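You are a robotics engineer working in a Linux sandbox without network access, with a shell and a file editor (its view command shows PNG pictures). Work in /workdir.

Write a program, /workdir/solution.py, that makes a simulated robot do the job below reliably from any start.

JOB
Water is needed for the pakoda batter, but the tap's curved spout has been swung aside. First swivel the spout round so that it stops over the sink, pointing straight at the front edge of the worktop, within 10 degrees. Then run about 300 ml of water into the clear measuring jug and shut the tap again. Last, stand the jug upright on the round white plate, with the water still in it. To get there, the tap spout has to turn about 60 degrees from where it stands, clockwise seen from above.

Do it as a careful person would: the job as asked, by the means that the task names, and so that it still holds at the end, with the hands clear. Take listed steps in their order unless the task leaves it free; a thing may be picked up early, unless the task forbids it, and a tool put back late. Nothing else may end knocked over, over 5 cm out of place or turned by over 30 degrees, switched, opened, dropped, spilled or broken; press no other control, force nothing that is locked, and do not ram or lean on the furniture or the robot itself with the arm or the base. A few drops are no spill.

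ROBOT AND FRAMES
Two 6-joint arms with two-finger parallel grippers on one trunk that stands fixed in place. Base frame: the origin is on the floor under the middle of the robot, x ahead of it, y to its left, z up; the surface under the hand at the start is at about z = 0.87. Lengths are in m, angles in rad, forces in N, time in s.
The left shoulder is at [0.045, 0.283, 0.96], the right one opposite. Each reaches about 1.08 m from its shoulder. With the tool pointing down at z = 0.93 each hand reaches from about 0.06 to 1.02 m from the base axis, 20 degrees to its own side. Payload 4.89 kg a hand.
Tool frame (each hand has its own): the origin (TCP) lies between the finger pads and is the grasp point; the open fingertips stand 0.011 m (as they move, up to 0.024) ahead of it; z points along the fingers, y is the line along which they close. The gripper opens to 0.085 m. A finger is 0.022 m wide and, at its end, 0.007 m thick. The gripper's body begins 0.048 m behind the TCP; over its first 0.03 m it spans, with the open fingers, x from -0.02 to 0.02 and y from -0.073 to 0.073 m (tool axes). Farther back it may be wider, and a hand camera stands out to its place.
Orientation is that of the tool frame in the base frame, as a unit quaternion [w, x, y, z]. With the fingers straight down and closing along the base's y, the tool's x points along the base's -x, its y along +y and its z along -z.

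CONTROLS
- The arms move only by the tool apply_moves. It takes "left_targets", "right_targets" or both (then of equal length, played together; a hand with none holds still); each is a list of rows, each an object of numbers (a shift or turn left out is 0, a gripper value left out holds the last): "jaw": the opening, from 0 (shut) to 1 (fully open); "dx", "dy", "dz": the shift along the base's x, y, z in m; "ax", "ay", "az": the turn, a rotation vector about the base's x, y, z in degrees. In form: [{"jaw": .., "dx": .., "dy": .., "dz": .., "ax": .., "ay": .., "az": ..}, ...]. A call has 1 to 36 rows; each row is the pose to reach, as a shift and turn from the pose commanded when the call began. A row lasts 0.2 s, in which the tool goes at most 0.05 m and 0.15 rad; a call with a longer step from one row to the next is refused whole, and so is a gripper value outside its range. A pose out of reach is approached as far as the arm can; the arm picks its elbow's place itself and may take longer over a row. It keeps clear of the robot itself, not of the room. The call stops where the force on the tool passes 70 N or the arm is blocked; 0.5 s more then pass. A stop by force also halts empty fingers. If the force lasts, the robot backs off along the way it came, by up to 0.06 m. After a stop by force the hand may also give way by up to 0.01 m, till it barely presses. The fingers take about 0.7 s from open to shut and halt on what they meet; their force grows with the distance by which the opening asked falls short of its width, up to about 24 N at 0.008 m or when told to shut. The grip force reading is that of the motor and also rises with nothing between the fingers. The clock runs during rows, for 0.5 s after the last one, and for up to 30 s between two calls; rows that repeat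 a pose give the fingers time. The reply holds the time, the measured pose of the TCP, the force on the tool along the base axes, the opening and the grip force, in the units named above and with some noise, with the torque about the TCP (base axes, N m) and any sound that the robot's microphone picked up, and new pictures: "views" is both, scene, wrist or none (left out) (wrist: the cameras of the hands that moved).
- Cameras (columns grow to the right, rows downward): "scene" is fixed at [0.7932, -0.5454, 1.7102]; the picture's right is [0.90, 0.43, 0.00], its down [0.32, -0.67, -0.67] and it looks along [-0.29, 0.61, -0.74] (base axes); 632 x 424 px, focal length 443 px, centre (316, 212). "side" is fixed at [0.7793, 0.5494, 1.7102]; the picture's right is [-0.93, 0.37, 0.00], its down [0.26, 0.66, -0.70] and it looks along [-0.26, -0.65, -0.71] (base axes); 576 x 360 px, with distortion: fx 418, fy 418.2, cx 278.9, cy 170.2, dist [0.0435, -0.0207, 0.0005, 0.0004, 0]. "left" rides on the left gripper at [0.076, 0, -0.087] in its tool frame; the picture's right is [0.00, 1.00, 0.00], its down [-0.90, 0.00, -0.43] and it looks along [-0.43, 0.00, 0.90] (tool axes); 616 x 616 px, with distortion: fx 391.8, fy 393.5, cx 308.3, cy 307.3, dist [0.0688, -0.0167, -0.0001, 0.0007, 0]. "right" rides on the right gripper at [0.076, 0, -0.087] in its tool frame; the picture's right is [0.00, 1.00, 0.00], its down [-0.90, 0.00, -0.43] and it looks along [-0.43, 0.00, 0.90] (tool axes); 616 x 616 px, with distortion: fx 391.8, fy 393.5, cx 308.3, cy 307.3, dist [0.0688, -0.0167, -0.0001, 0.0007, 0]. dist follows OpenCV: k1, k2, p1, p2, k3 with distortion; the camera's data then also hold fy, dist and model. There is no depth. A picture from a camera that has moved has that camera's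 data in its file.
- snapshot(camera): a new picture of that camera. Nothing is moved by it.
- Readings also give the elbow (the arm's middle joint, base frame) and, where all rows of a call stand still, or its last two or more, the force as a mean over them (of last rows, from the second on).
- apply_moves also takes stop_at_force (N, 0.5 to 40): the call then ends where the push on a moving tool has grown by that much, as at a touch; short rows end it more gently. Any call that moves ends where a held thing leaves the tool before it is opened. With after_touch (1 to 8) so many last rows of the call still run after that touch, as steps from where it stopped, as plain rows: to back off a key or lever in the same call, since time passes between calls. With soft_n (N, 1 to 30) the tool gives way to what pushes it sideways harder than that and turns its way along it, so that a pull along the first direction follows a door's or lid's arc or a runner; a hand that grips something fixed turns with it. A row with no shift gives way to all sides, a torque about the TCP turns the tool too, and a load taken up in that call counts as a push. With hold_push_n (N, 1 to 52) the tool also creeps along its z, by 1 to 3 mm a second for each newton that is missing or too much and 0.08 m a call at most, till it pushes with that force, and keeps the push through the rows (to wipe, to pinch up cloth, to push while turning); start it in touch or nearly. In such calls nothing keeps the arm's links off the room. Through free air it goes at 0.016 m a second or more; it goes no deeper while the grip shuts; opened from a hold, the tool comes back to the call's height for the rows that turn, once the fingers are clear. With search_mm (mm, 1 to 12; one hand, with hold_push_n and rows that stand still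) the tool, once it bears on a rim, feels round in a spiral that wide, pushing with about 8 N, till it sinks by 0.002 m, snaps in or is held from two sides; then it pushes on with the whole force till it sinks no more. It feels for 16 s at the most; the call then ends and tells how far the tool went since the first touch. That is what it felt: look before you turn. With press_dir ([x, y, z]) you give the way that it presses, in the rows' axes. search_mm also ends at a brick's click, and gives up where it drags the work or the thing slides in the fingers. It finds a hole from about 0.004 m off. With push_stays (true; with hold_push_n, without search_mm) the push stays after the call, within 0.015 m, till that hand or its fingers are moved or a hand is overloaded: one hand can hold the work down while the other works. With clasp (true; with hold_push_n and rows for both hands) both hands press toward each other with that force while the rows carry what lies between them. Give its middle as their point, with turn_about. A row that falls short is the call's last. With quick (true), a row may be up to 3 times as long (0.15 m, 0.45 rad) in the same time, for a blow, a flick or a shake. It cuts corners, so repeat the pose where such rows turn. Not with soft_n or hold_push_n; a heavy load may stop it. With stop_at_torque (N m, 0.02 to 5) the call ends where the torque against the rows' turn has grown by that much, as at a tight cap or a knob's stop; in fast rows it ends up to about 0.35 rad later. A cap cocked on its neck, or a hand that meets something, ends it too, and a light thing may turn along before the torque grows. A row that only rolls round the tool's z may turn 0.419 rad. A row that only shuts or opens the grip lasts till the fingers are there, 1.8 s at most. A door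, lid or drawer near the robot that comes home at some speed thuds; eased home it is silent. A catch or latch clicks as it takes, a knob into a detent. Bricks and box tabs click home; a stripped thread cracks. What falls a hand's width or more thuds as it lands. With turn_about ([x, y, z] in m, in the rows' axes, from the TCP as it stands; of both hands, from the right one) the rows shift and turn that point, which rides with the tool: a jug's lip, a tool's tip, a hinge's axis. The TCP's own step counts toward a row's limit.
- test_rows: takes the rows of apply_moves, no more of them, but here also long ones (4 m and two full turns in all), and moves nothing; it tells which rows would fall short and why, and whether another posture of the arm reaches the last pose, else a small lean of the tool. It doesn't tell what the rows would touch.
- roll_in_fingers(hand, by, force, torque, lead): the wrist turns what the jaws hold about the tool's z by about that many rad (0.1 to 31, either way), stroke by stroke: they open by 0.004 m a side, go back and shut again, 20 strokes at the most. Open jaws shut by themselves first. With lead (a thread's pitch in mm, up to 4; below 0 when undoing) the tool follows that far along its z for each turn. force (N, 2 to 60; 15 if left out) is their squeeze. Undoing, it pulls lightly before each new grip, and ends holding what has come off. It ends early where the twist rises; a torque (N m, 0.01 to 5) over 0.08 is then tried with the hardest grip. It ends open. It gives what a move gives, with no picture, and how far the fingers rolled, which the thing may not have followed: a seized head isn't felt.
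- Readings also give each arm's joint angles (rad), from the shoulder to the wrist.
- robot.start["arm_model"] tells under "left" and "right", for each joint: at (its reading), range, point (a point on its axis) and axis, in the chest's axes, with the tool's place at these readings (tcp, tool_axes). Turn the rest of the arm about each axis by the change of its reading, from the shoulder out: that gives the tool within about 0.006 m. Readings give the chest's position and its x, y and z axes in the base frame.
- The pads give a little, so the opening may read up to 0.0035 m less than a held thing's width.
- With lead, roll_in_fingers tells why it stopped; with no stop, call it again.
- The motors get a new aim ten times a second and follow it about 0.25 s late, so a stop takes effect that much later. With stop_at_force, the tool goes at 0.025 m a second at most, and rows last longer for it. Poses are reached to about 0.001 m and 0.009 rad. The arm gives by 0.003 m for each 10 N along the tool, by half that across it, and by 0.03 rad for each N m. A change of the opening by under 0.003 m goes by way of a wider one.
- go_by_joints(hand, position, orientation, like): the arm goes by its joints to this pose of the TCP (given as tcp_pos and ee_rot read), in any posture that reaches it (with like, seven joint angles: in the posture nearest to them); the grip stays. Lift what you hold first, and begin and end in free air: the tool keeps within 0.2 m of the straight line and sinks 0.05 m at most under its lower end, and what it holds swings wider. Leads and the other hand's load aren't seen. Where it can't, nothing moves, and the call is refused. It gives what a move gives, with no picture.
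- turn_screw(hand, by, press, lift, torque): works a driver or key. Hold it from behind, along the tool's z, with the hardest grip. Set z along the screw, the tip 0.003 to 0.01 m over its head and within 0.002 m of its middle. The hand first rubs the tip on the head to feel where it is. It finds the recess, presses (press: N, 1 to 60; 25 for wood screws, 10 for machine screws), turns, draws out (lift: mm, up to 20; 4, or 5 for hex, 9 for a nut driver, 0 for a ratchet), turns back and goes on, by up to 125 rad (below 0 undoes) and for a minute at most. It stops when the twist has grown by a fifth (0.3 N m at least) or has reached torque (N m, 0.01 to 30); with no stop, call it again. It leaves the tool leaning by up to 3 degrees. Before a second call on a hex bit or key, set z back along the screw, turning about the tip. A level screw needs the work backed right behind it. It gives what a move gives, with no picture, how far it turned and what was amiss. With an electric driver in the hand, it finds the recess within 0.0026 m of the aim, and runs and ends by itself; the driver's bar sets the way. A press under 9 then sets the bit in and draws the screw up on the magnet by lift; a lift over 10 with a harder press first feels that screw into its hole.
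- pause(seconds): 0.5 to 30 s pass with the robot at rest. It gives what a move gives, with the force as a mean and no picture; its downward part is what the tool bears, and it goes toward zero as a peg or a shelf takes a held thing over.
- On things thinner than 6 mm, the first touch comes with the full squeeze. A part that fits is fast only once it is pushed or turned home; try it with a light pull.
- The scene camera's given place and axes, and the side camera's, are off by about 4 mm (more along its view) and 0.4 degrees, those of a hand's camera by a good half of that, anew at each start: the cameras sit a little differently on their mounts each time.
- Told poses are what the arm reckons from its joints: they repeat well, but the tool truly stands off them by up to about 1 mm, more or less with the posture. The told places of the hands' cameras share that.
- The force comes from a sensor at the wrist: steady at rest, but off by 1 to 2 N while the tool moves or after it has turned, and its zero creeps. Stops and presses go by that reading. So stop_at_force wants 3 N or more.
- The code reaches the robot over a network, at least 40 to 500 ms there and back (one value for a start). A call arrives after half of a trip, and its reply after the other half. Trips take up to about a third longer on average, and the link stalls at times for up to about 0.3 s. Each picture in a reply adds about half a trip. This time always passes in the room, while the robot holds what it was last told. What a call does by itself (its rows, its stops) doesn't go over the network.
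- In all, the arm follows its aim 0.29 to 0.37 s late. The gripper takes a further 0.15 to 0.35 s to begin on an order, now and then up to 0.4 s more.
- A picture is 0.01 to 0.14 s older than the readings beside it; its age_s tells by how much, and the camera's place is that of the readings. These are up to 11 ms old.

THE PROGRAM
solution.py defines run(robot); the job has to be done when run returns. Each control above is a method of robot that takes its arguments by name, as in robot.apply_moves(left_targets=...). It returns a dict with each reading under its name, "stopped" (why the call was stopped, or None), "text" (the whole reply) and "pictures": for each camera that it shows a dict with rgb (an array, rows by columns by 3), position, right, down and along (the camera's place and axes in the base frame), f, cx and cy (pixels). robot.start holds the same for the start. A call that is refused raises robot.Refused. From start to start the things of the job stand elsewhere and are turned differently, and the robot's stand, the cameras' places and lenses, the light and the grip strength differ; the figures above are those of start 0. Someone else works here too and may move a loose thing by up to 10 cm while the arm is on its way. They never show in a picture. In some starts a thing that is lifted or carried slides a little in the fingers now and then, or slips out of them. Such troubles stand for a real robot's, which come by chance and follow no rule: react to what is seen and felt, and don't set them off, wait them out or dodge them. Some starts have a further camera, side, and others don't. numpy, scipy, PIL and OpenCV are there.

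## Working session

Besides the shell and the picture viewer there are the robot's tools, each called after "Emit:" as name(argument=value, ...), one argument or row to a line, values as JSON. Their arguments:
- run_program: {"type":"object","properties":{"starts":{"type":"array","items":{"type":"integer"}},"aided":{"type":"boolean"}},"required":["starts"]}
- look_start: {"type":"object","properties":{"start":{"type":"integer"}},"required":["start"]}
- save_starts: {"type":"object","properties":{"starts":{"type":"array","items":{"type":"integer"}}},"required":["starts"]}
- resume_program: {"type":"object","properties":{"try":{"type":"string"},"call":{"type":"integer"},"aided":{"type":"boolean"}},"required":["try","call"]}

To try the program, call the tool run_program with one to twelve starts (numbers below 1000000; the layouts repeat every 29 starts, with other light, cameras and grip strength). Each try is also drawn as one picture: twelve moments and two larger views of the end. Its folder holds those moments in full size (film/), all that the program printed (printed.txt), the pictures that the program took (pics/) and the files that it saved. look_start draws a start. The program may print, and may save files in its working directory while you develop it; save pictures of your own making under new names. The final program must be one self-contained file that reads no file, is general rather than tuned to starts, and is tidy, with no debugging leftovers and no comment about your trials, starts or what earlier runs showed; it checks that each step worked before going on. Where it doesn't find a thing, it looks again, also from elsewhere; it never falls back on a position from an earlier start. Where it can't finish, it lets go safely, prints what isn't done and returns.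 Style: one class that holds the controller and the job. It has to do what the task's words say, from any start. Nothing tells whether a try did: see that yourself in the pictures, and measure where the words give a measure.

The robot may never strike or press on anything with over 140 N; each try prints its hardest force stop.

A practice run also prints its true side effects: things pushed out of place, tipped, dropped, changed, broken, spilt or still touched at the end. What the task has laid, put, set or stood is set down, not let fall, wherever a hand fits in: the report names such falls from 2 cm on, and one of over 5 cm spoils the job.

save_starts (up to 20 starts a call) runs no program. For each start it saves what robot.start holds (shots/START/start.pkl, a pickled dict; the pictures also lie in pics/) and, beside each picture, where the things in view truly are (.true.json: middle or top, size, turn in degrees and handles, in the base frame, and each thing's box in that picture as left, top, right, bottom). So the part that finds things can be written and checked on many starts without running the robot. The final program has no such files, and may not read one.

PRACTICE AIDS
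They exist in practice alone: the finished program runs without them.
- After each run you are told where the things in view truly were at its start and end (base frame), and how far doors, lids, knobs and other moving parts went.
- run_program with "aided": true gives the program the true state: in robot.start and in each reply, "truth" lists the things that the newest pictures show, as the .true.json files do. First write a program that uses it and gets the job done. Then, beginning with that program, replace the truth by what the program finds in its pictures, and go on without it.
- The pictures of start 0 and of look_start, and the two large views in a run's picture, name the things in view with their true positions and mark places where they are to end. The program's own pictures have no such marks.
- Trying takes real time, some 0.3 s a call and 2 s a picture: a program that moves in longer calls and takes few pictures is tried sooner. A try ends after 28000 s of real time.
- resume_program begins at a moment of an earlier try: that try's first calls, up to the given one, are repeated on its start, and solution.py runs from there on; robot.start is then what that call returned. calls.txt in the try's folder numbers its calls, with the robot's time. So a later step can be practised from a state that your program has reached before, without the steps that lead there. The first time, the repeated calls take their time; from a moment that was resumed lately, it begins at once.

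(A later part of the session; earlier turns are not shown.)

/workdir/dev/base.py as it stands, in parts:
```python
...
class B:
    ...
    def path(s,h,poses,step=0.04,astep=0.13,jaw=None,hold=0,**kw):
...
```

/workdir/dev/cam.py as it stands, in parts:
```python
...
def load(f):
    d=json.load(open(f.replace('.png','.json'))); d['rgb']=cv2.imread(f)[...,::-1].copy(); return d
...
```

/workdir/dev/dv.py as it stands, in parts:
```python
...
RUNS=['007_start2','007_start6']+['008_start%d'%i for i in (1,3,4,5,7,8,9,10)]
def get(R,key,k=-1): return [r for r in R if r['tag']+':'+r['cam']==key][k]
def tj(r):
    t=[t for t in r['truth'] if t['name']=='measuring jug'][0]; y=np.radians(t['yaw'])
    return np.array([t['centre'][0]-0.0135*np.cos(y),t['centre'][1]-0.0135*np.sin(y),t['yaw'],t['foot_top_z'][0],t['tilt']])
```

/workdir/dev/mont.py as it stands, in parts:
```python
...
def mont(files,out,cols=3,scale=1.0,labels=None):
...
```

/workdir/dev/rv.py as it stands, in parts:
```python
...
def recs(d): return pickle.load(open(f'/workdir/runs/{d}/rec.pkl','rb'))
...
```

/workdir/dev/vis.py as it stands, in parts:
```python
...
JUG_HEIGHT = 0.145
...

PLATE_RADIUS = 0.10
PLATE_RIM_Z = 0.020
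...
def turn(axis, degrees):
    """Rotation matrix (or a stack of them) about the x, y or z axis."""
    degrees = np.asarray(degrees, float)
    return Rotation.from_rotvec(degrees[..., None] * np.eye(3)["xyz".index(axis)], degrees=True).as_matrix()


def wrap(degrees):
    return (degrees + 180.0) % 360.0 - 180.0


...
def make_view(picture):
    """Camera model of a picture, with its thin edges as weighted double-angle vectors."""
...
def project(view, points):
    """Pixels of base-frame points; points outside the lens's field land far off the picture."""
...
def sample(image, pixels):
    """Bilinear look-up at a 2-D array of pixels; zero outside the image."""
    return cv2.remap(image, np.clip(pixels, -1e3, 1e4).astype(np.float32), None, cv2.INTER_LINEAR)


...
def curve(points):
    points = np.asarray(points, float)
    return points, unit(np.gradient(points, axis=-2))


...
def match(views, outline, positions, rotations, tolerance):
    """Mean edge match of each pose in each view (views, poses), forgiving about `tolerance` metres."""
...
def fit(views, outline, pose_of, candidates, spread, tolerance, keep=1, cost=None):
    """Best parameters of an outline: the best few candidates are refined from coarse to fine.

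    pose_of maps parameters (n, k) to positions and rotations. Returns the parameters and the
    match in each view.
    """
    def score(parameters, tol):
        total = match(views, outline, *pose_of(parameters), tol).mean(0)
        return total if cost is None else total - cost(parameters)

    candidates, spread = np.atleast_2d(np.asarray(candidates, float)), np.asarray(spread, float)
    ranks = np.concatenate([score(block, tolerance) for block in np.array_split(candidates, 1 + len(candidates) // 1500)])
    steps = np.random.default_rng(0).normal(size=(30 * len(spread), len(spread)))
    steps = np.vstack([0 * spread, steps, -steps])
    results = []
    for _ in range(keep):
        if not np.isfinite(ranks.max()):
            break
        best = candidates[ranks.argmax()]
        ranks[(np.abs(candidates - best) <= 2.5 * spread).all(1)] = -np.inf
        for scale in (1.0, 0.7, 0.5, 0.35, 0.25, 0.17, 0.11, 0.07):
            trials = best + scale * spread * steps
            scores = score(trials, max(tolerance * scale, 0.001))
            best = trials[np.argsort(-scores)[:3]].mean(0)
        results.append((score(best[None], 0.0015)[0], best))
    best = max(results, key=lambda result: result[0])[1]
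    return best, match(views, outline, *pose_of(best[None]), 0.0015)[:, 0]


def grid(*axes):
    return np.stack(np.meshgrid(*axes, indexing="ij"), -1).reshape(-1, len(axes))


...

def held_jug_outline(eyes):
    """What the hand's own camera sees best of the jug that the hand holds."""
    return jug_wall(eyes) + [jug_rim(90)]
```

View /workdir/v.png

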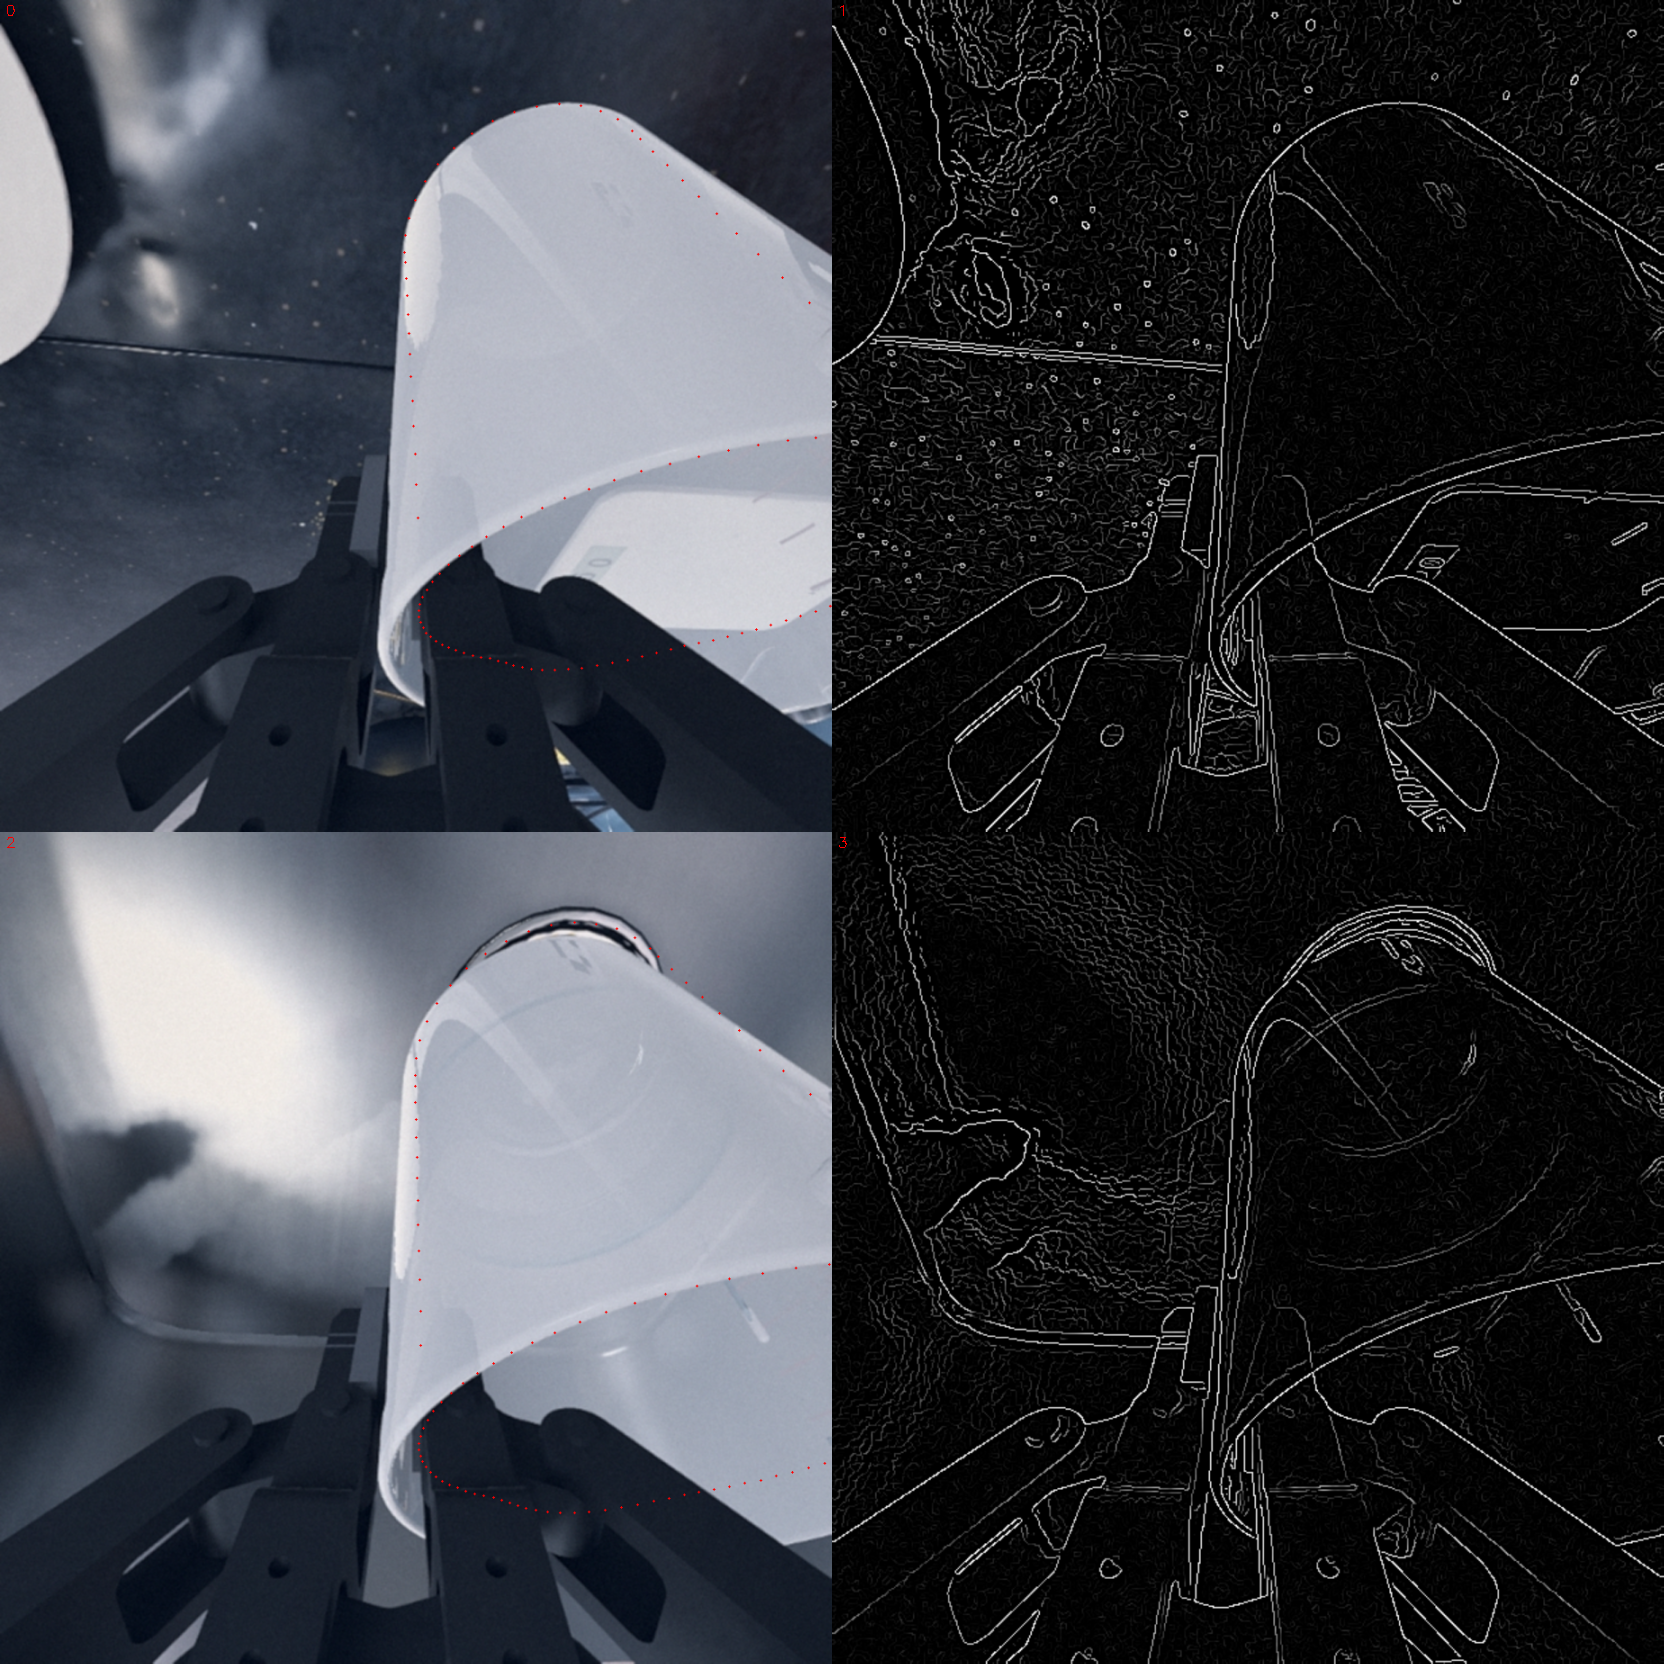

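```bash
cd /workdir && python3 - <<'E'
s=open('dev/vis.py').read()
a=s.index("    steps = np.random.default_rng(0)"); b=s.index("    best = max(results")
s=s[:a]+'''    random = np.random.default_rng(0)
    results = []
    for _ in range(min(keep, len(candidates))):
        best, cover = candidates[ranks.argmax()], np.diag(spread ** 2)
        ranks[(np.abs(candidates - best) <= 2.5 * spread).all(1)] = -np.inf
        for scale in np.geomspace(1.0, 0.1, 12):
            trials = random.multivariate_normal(best, cover, 50 * len(spread))
            elite = trials[np.argsort(-score(trials, tolerance * scale))[:5 * len(spread)]]
            cover = 0.35 * cover + 0.65 * (elite - best).T @ (elite - best) / len(elite)
            best = elite.mean(0)
        results.append((score(best[None], FINE)[0], best))
'''+s[b:]
s=s.replace("*pose_of(best[None]), 0.0015)","*pose_of(best[None]), FINE)")
s=s.replace("PLATE_RADIUS = 0.10","FINE = 0.001\nPLATE_RADIUS = 0.10")
s=s.replace("0.15)\n        wanted","0.2)\n        wanted")
a=s.index("def held_jug_outline")
s=s[:a]+'''M=dict(ro=0.060,ri=0.058,zo=0.144,zi=0.145,r0=0.050,r1=0.059,rf=0.050,zf=0.001,lip=0.011,lw=35,rb=0.048,zb=0.003,ld=0.0)
def on_jug(angle, radius, height):
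    """Curve on the jug at these bearings (rad), bulging at the pouring lip."""
    lip = np.sin(np.clip(1 - np.abs(wrap(np.degrees(angle) - 180)) / M['lw'], 0, 1) * np.pi / 2) ** 2
    lip = lip * np.clip((height - 0.11) / (JUG_HEIGHT - 0.11), 0, 1) ** 2
    radius = radius + M['lip'] * lip
    return curve(np.stack([radius * np.cos(angle), radius * np.sin(angle), height - M['ld']*lip], -1))


def held_jug_outline(eyes):
    """What the hand's own camera sees best of the jug that the hand holds."""
    rad=lambda z:M['r0']+(M['r1']-M['r0'])*z/JUG_HEIGHT
    bearing = np.arctan2(eyes[:, 1], eyes[:, 0])[:, None]
    spread = np.arccos(np.clip(rad(eyes[:, 2]) / np.hypot(eyes[:, 0], eyes[:, 1]), -1, 0.95))[:, None]
    heights = np.linspace(0.008, 0.125, 16)
    parts = [on_jug(bearing + side * spread + 0 * heights, rad(heights), heights) for side in (1, -1)]
    parts.append(on_jug(bearing + spread * np.linspace(-1, 1, 20), M['rf'], M['zf']))
    parts.append(on_jug(bearing + np.linspace(-1.0, 1.0, 36), M['ri'], M['zi']))
    parts.append(on_jug(bearing + np.linspace(-1.6, 1.6, 30), M['ro'], M['zo']))
    return parts
'''
open('dev/vis.py','w').write(s)
E
cat > /tmp/b.py <<'E'
import sys; sys.path.insert(0,'dev')
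from dv import *
import vis
from scipy.spatial.transform import Rotation as Rot
def q2R(q): return Rot.from_quat([q[1],q[2],q[3],q[0]]).as_matrix()
def hand(r): return np.array(r['last']['left_tcp_pos']),q2R(r['last']['left_ee_rot'])
D=[]
for d in RUNS:
    R=recs(d); r=get(R,'down:left'); J=tj(r); p,Rh=hand(r)
    rel=(Rh.T@(np.array([*J[:2],0.87])-p),Rh.T@turn('z',J[2]))
    r=get(R,'gripped:left'); v=make_view(r['pic']); p,Rh=hand(r)
    def pose_of(q,p=p,Rh=Rh,rel=rel):
        Q=Rot.from_rotvec(q[:,3:],degrees=True).as_matrix()
        return p+(Q@rel[0]+q[:,:3])@Rh.T, Rh@Q@rel[1]
    D.append([d,v,pose_of,None,[t for t in r['truth'] if t['name']=='measuring jug'][0]])
cost=lambda q:0.004*((q/[0.004,0.003,0.004,1.5,1.5,4])**2).sum(1)
for it in range(5):
    for e in D:
        a=np.arange(-0.006,0.007,0.003)
        e[3],sc=fit([e[1]],held_jug_outline,e[2],grid(a,a,a,[0],[0],[-4,0,4]),[0.002,0.0015,0.002,1,1,1.5],0.003,keep=2,cost=cost)
        pos,Rj=[x[0] for x in e[2](e[3][None])]
        if it in(0,4): print(e[0],(e[3]*[1000,1000,1000,1,1,1]).round(1),sc,((pos+Rj@[0.0135,0,0.0725]-e[4]['centre'])*1000).round(0))
    tot=lambda:np.mean([match([e[1]],held_jug_outline,*e[2](e[3][None]),0.001)[0,0] for e in D])
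    for k in ('ro','ri','zo','zi','r0','r1','rf','zf','lip','lw','ld'):
        v0=vis.M[k]; st=3 if k=='lw' else 0.0008 if k in('lip','ld') else 0.0002; best=(tot(),v0)
        for j in range(-6,7):
            vis.M[k]=v0+j*st; best=max(best,(tot(),vis.M[k]))
        vis.M[k]=round(best[1],5)
    print(round(tot(),3),vis.M)
E
python3 /tmp/b.py
```

```text
007_start2 [ 1.3 -0.2 -0.7 -0.7 -0.4  1.3] [0.667] [ 1.  4. -0.]
007_start6 [-1.1  1.3 -0.6  0.4 -0.1 -1.7] [0.585] [ 1. -0.  1.]
008_start1 [ 0.4  0.2  1.9 -0.3 -0.4 -0.4] [0.711] [ 2. -1. -3.]
008_start3 [-1.5  1.4 -4.9 -0.1 -0.2 -0.9] [0.688] [ 3. -0.  5.]
008_start4 [-0.7  1.2 -1.  -0.4 -0.3 -0.3] [0.706] [ 3.  0. -0.]
008_start5 [ 0.8  1.  -3.3  1.  -0.6 -0.7] [0.621] [-3. -0.  3.]
008_start7 [ 5.   2.  -5.2 -0.1 -0.5 -2.2] [0.683] [-4.  2.  6.]
008_start8 [ 5.3 -0.1 -0.4  0.4 -0.5  3.1] [0.717] [1. 4. 1.]
008_start9 [-0.6 -2.8 -3.8  0.1 -0.2 -0.4] [0.655] [-2. -2.  3.]
008_start10 [ 0.3 -5.2  0.7 -0.7 -0.2  1. ] [0.678] [-3.  1. -1.]
0.682 {'ro': 0.0596, 'ri': 0.058, 'zo': 0.144, 'zi': 0.145, 'r0': 0.0502, 'r1': 0.0592, 'rf': 0.0498, 'zf': 0.0008, 'lip': 0.011, 'lw': 35, 'rb': 0.048, 'zb': 0.003, 'ld': 0.0}
0.694 {'ro': 0.0596, 'ri': 0.058, 'zo': 0.144, 'zi': 0.145, 'r0': 0.0502, 'r1': 0.0592, 'rf': 0.0498, 'zf': 0.0008, 'lip': 0.011, 'lw': 35, 'rb': 0.048, 'zb': 0.003, 'ld': 0.0}
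0.694 {'ro': 0.0596, 'ri': 0.058, 'zo': 0.144, 'zi': 0.145, 'r0': 0.0502, 'r1': 0.0592, 'rf': 0.0498, 'zf': 0.0008, 'lip': 0.011, 'lw': 35, 'rb': 0.048, 'zb': 0.003, 'ld': 0.0}
0.694 {'ro': 0.0596, 'ri': 0.058, 'zo': 0.144, 'zi': 0.145, 'r0': 0.0502, 'r1': 0.0592, 'rf': 0.0498, 'zf': 0.0008, 'lip': 0.011, 'lw': 35, 'rb': 0.048, 'zb': 0.003, 'ld': 0.0}
007_start2 [ 0.9 -0.3 -0.5 -0.9 -0.4  1. ] [0.684] [ 1.  4. -0.]
007_start6 [-1.   1.4 -0.6  0.3 -0.2 -1.9] [0.599] [ 1. -0.  1.]
008_start1 [ 0.5  0.3  2.2 -0.2 -0.4 -0.6] [0.737] [ 2. -1. -3.]
008_start3 [-1.   1.6 -4.9  0.  -0.2 -1.6] [0.721] [ 3. -0.  5.]
008_start4 [-0.8  1.3 -0.6 -0.3 -0.2 -0.6] [0.73] [ 3. -0. -0.]
008_start5 [ 1.   1.1 -3.3  0.9 -0.6 -0.9] [0.633] [-3. -0.  3.]
008_start7 [ 4.2  2.1 -4.5 -0.1 -0.3 -2. ] [0.7] [-3.  2.  5.]
008_start8 [ 5.2 -0.1 -0.5  0.4 -0.6  3.1] [0.72] [1. 4. 1.]
008_start9 [ 0.3 -2.7 -2.5  0.1 -0.1  1.1] [0.714] [-2. -2.  2.]
008_start10 [ 1.1 -5.3  0.5 -0.3 -0.3  1.9] [0.701] [-3.  0. -1.]
0.694 {'ro': 0.0596, 'ri': 0.058, 'zo': 0.144, 'zi': 0.145, 'r0': 0.0502, 'r1': 0.0592, 'rf': 0.0498, 'zf': 0.0008, 'lip': 0.011, 'lw': 35, 'rb': 0.048, 'zb': 0.003, 'ld': 0.0}
```

```bash
cd /workdir && python3 - <<'E'
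s=open('dev/vis.py').read()
s=s.replace("M=dict(ro=0.060,ri=0.058,zo=0.144,zi=0.145,r0=0.050,r1=0.059,rf=0.050,","M=dict(ro=0.0596,ri=0.058,zo=0.144,zi=0.145,r0=0.0502,r1=0.0592,rf=0.0498,")
open('dev/vis.py','w').write(s)
E
cat > /tmp/b.py <<'E'
import sys,pickle; sys.path.insert(0,'dev')
from dv import *
from scipy.spatial.transform import Rotation as Rot
def q2R(q): return Rot.from_quat([q[1],q[2],q[3],q[0]]).as_matrix()
def hand(r): return np.array(r['last']['left_tcp_pos']),q2R(r['last']['left_ee_rot'])
OUT=[]
for d in RUNS:
    R=recs(d); r=get(R,'down:left'); J=tj(r); p,Rh=hand(r)
    rel=(Rh.T@(np.array([*J[:2],0.87])-p),Rh.T@turn('z',J[2])); line=[d]
    for key,k in(('gripped',0),('lifted',0),('entry',0),('low',0),('empty',0),('burst',0),('burst',1),('up',0),('over plate',0)):
        r=get(R,key+':left',k); v=make_view(r['pic']); p,Rh=hand(r)
        def pose_of(q):
            Q=Rot.from_rotvec(q[:,3:],degrees=True).as_matrix()
            return p+(Q@rel[0]+q[:,:3])@Rh.T, Rh@Q@rel[1]
        if key=='gripped':
            a=np.arange(-0.006,0.007,0.003)
            q,sc=fit([v],held_jug_outline,pose_of,grid(a,a,a,[0],[0],[-4,0,4]),[0.002,0.0015,0.002,1,1,1.5],0.003,keep=2,cost=lambda q:0.004*((q/[0.004,0.003,0.004,1.5,1.5,4])**2).sum(1))
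            pos,Rj=[x[0] for x in pose_of(q[None])]; rel=(Rh.T@(pos-p),Rh.T@Rj); continue
        G=grid(np.arange(-0.012,0.013,0.003),[0],np.arange(-0.003,0.03,0.003),[0],np.arange(-20,21,2),[-3,0,3])
        q,sc=fit([v],held_jug_outline,pose_of,G,[0.002,0.0007,0.002,0.7,1.5,1.5],0.0025,keep=3,cost=lambda q:0.004*((q/[0.01,0.001,0.015,2,15,4])**2).sum(1))
        pos,Rj=[x[0] for x in pose_of(q[None])]
        line.append('%s(%.0f %.0f %.0f|%.2f)'%(key[:2],q[0]*1000,q[2]*1000,q[4],sc[0]))
        if key=='empty': e=(r['pic'],pos,Rj)
        if key=='burst': OUT.append((d,e[0],r['pic'],pos,Rj))
    print(*line)
pickle.dump(OUT,open('/tmp/lev.pkl','wb'))
E
python3 /tmp/b.py
cat > /tmp/c.py <<'E'
import sys,pickle; sys.path.insert(0,'dev')
from dv import *
ims=[];L=[]
for d,e,f,pos,Rj in pickle.load(open('/tmp/lev.pkl','rb')):
    v=make_view(f); e=e['rgb'].astype(np.float32)
    eye=Rj.T@(v.eye-pos); up=Rj[2]
    a,h=np.meshgrid(np.arctan2(eye[1],eye[0])+np.radians(np.arange(0,360,1.)),np.arange(0.07,0,-0.00025))
    z=h-0.051*(up[0]*np.cos(a)+up[1]*np.sin(a))/up[2]; r=0.0485+0.009*z/0.145
    px=project(v,pos+np.stack([r*np.cos(a),r*np.sin(a),z],-1)@Rj.T)
    D=np.log(sample(v.rgb,px)+5)-np.log(sample(e,px)+5); D=cv2.GaussianBlur(D,(0,0),1.5); D-=np.median(D[:30,150:210],axis=(0,1))
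    im=np.clip(128+D*1500,0,255).astype(np.uint8)[...,::-1].copy()
    for k in range(1,7): im[280-k*40,:12]=im[280-k*40,-12:]=(0,0,255)
    ims.append(im); L.append(d)
mont(ims,'v.png',4,1,L)
E
python3 /tmp/c.py
```

```text
007_start2 li(0 -1 -0|0.68) en(1 -0 -5|0.68) lo(-0 0 -7|0.67) em(-0 0 -7|0.70) bu(1 0 -7|0.69) bu(-0 1 -7|0.69) up(1 4 -12|0.72) ov(-1 10 -13|0.66)
007_start6 li(1 -0 -0|0.61) en(0 0 -0|0.55) lo(-0 0 0|0.52) em(0 0 -0|0.55) bu(-0 0 -0|0.51) bu(0 0 -0|0.51) up(0 -0 -0|0.57) ov(0 0 -0|0.54)
008_start1 li(-1 0 0|0.75) en(-1 2 0|0.66) lo(-0 -0 -0|0.54) em(1 -0 -0|0.57) bu(-1 -0 0|0.62) bu(-1 0 0|0.63) up(-3 -0 0|0.66) ov(-2 3 -1|0.58)
008_start3 li(0 -0 -0|0.71) en(1 -0 -0|0.60) lo(1 0 0|0.63) em(-0 0 0|0.63) bu(0 0 0|0.62) bu(0 0 0|0.63) up(1 -0 -0|0.61) ov(0 0 0|0.58)
008_start4 li(0 0 0|0.74) en(-1 -0 -0|0.73) lo(-1 1 0|0.75) em(-1 1 0|0.75) bu(-1 0 -0|0.73) bu(-2 1 -0|0.76) up(-0 0 -0|0.72) ov(-2 -0 -0|0.69)
008_start5 li(0 -0 -0|0.65) en(-1 0 -0|0.61) lo(-0 0 0|0.63) em(-0 0 0|0.64) bu(0 0 -0|0.63) bu(0 0 -0|0.62) up(-1 -0 -0|0.62) ov(-1 2 0|0.58)
008_start7 li(2 1 -0|0.69) en(1 1 -0|0.68) lo(0 -1 -0|0.66) em(1 -1 -0|0.67) bu(1 -1 -0|0.65) bu(1 -1 -0|0.66) up(-0 1 -0|0.66) ov(-1 1 -1|0.67)
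008_start8 li(1 4 2|0.72) en(-0 5 3|0.72) lo(-0 4 2|0.76) em(-0 4 2|0.75) bu(-1 5 3|0.75) bu(-1 6 3|0.75) up(-0 5 3|0.71) ov(-1 5 2|0.68)
008_start9 li(0 -0 -0|0.70) en(0 -0 -0|0.71) lo(0 0 -0|0.66) em(0 -1 -0|0.67) bu(-0 0 -0|0.67) bu(-1 0 0|0.66) up(0 -0 -0|0.70) ov(0 2 0|0.59)
008_start10 li(1 -0 0|0.66) en(0 0 0|0.66) lo(0 0 0|0.66) em(0 0 -0|0.66) bu(-0 1 0|0.67) bu(0 0 -0|0.66) up(1 5 -2|0.70) ov(3 5 -2|0.64)
```

View /workdir/v.png

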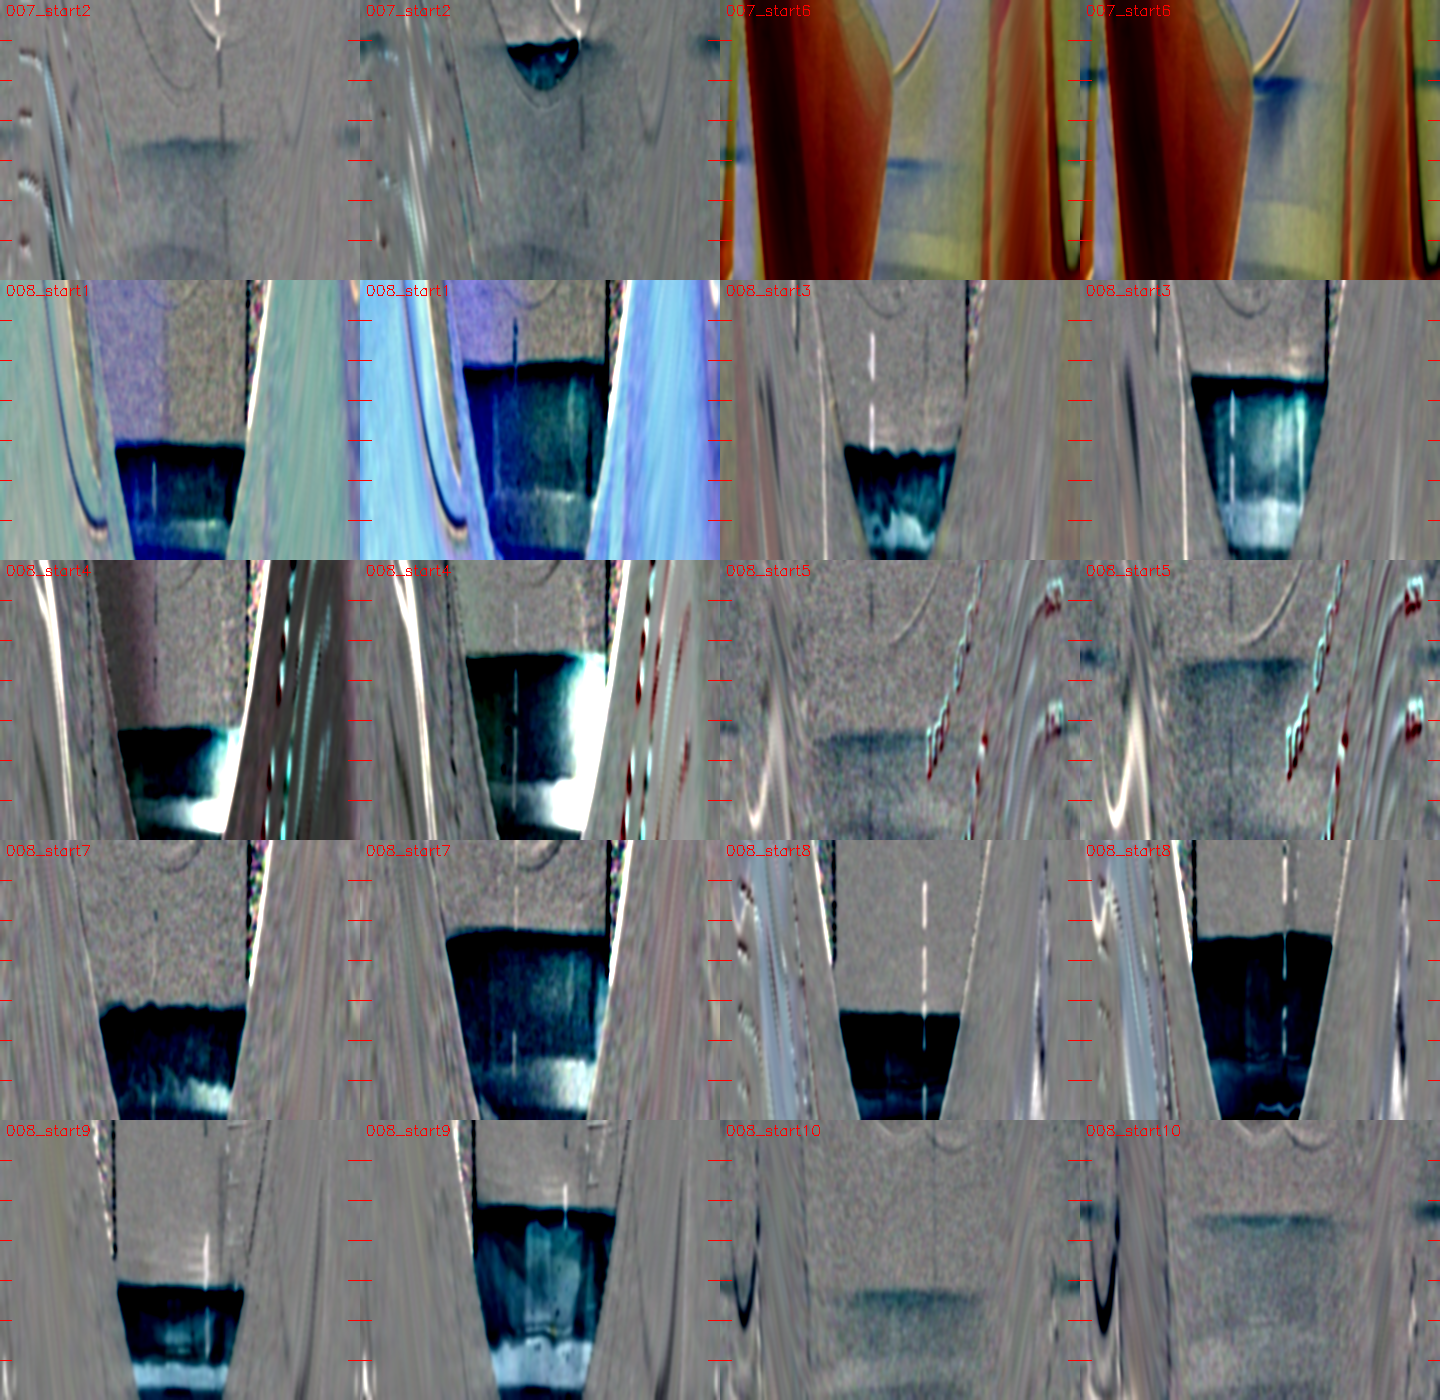

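```bash
cd /workdir && cat > /tmp/c.py <<'E'
import sys,pickle; sys.path.insert(0,'dev')
from dv import *
from scipy.ndimage import gaussian_filter1d as g1
H=np.arange(0.008,0.08,0.00025)
def prof(v,img,pos,Rj,w):
    eye=Rj.T@(v.eye-pos); up=Rj[2]
    a,h=np.meshgrid(np.arctan2(eye[1],eye[0])+np.radians(np.arange(135,226,1.)),H)
    z=h-0.051*(up[0]*np.cos(a)+up[1]*np.sin(a))/up[2]; r=0.0485+0.009*z/0.145
    px=project(v,pos+np.stack([r*np.cos(a),r*np.sin(a),z],-1)@Rj.T)
    D=sample(img,px)@np.array(w,float)
    D=g1(g1(D,3,axis=1),3,axis=0,order=1,mode='nearest')*3*2.5
    return np.median(D,axis=1)
def pk(s):
    k=s.argmax(); o=s[abs(H-H[k])>0.004].max(); return '%.1f(%.3f/%.3f)'%(H[k]*1000,s[k],o)
for d,e,f,pos,Rj in pickle.load(open('/tmp/lev.pkl','rb')):
    v=make_view(f); E=np.log(e['rgb'].astype(np.float32)+5); F=np.log(v.rgb+5)
    print(d,'diffR',pk(prof(v,F-E,pos,Rj,[1,0,0])),'diffR-B',pk(prof(v,F-E,pos,Rj,[1,0,-1])),'rawR',pk(prof(v,F,pos,Rj,[1,0,0])),'rawR-B',pk(prof(v,F,pos,Rj,[1,-.5,-.5])),'empty',pk(prof(v,E,pos,Rj,[1,0,0])),pk(prof(v,E,pos,Rj,[1,-.5,-.5])))
E
python3 /tmp/c.py
```

```text
007_start2 diffR 35.3(0.030/0.007) diffR-B 35.0(0.013/0.002) rawR 35.5(0.030/0.013) rawR-B 35.0(0.011/0.003) empty 43.0(0.014/0.003) 43.0(0.003/0.001)
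007_start2 diffR 59.3(0.208/0.007) diffR-B 59.3(0.127/0.002) rawR 59.3(0.210/0.013) rawR-B 59.0(0.113/0.002) empty 43.0(0.014/0.003) 43.0(0.003/0.001)
007_start6 diffR 30.3(0.022/0.003) diffR-B 30.3(0.018/0.007) rawR 30.3(0.022/0.018) rawR-B 30.3(0.015/0.011) empty 74.8(0.016/0.005) 75.0(0.007/0.002)
007_start6 diffR 50.8(0.039/0.006) diffR-B 50.8(0.036/0.008) rawR 50.8(0.042/0.017) rawR-B 50.8(0.025/0.011) empty 75.0(0.016/0.005) 75.0(0.008/0.002)
008_start1 diffR 28.3(0.245/0.006) diffR-B 28.5(0.143/0.003) rawR 28.3(0.243/0.008) rawR-B 28.5(0.124/0.002) empty 63.5(0.008/0.003) 63.8(0.002/0.001)
008_start1 diffR 49.0(0.249/0.018) diffR-B 49.0(0.144/0.006) rawR 49.3(0.247/0.017) rawR-B 49.3(0.126/0.003) empty 63.5(0.009/0.003) 63.0(0.002/0.001)
008_start3 diffR 26.8(0.201/0.004) diffR-B 26.8(0.114/0.002) rawR 26.8(0.204/0.014) rawR-B 26.5(0.097/0.002) empty 61.3(0.014/0.005) 61.5(0.002/0.001)
008_start3 diffR 45.3(0.251/0.012) diffR-B 45.5(0.137/0.003) rawR 45.3(0.252/0.012) rawR-B 45.3(0.119/0.003) empty 61.3(0.015/0.006) 61.5(0.002/0.001)
008_start4 diffR 27.3(0.220/0.006) diffR-B 27.0(0.096/0.003) rawR 27.3(0.219/0.005) rawR-B 27.3(0.088/0.002) empty 67.3(0.002/0.002) 72.5(0.001/0.001)
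008_start4 diffR 45.8(0.226/0.011) diffR-B 45.8(0.106/0.003) rawR 45.8(0.225/0.009) rawR-B 45.5(0.095/0.004) empty 67.5(0.002/0.001) 20.5(0.002/0.001)
008_start5 diffR 27.5(0.034/0.004) diffR-B 27.5(0.018/0.004) rawR 27.3(0.039/0.011) rawR-B 27.3(0.016/0.004) empty 77.3(0.013/0.006) 77.0(0.004/0.003)
008_start5 diffR 45.5(0.048/0.005) diffR-B 45.3(0.027/0.004) rawR 45.3(0.054/0.011) rawR-B 45.3(0.023/0.005) empty 77.3(0.013/0.006) 77.0(0.004/0.003)
008_start7 diffR 27.8(0.225/0.005) diffR-B 27.8(0.119/0.004) rawR 27.8(0.221/0.009) rawR-B 27.8(0.104/0.002) empty 62.8(0.009/0.003) 62.8(0.003/0.001)
008_start7 diffR 46.8(0.244/0.011) diffR-B 46.8(0.136/0.006) rawR 46.8(0.243/0.012) rawR-B 46.8(0.120/0.002) empty 63.0(0.009/0.003) 63.0(0.003/0.001)
008_start8 diffR 25.5(0.296/0.007) diffR-B 25.5(0.140/0.004) rawR 25.5(0.292/0.005) rawR-B 25.5(0.123/0.003) empty 76.0(0.001/0.001) 11.8(0.001/0.001)
008_start8 diffR 44.8(0.288/0.023) diffR-B 44.8(0.150/0.006) rawR 44.8(0.284/0.022) rawR-B 44.8(0.132/0.004) empty 8.0(0.001/0.001) 12.5(0.001/0.001)
008_start9 diffR 27.5(0.263/0.019) diffR-B 27.8(0.128/0.002) rawR 27.5(0.262/0.016) rawR-B 27.8(0.112/0.002) empty 66.5(0.002/0.002) 14.5(0.001/0.000)
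008_start9 diffR 47.8(0.258/0.013) diffR-B 47.8(0.139/0.002) rawR 47.8(0.256/0.013) rawR-B 47.8(0.122/0.001) empty 66.8(0.002/0.002) 14.8(0.001/0.000)
008_start10 diffR 27.5(0.039/0.005) diffR-B 27.5(0.019/0.002) rawR 27.5(0.039/0.014) rawR-B 27.5(0.016/0.003) empty 67.0(0.017/0.005) 62.8(0.002/0.002)
008_start10 diffR 46.5(0.045/0.008) diffR-B 46.5(0.023/0.002) rawR 46.3(0.045/0.018) rawR-B 46.5(0.020/0.003) empty 67.0(0.017/0.004) 63.0(0.002/0.002)
```

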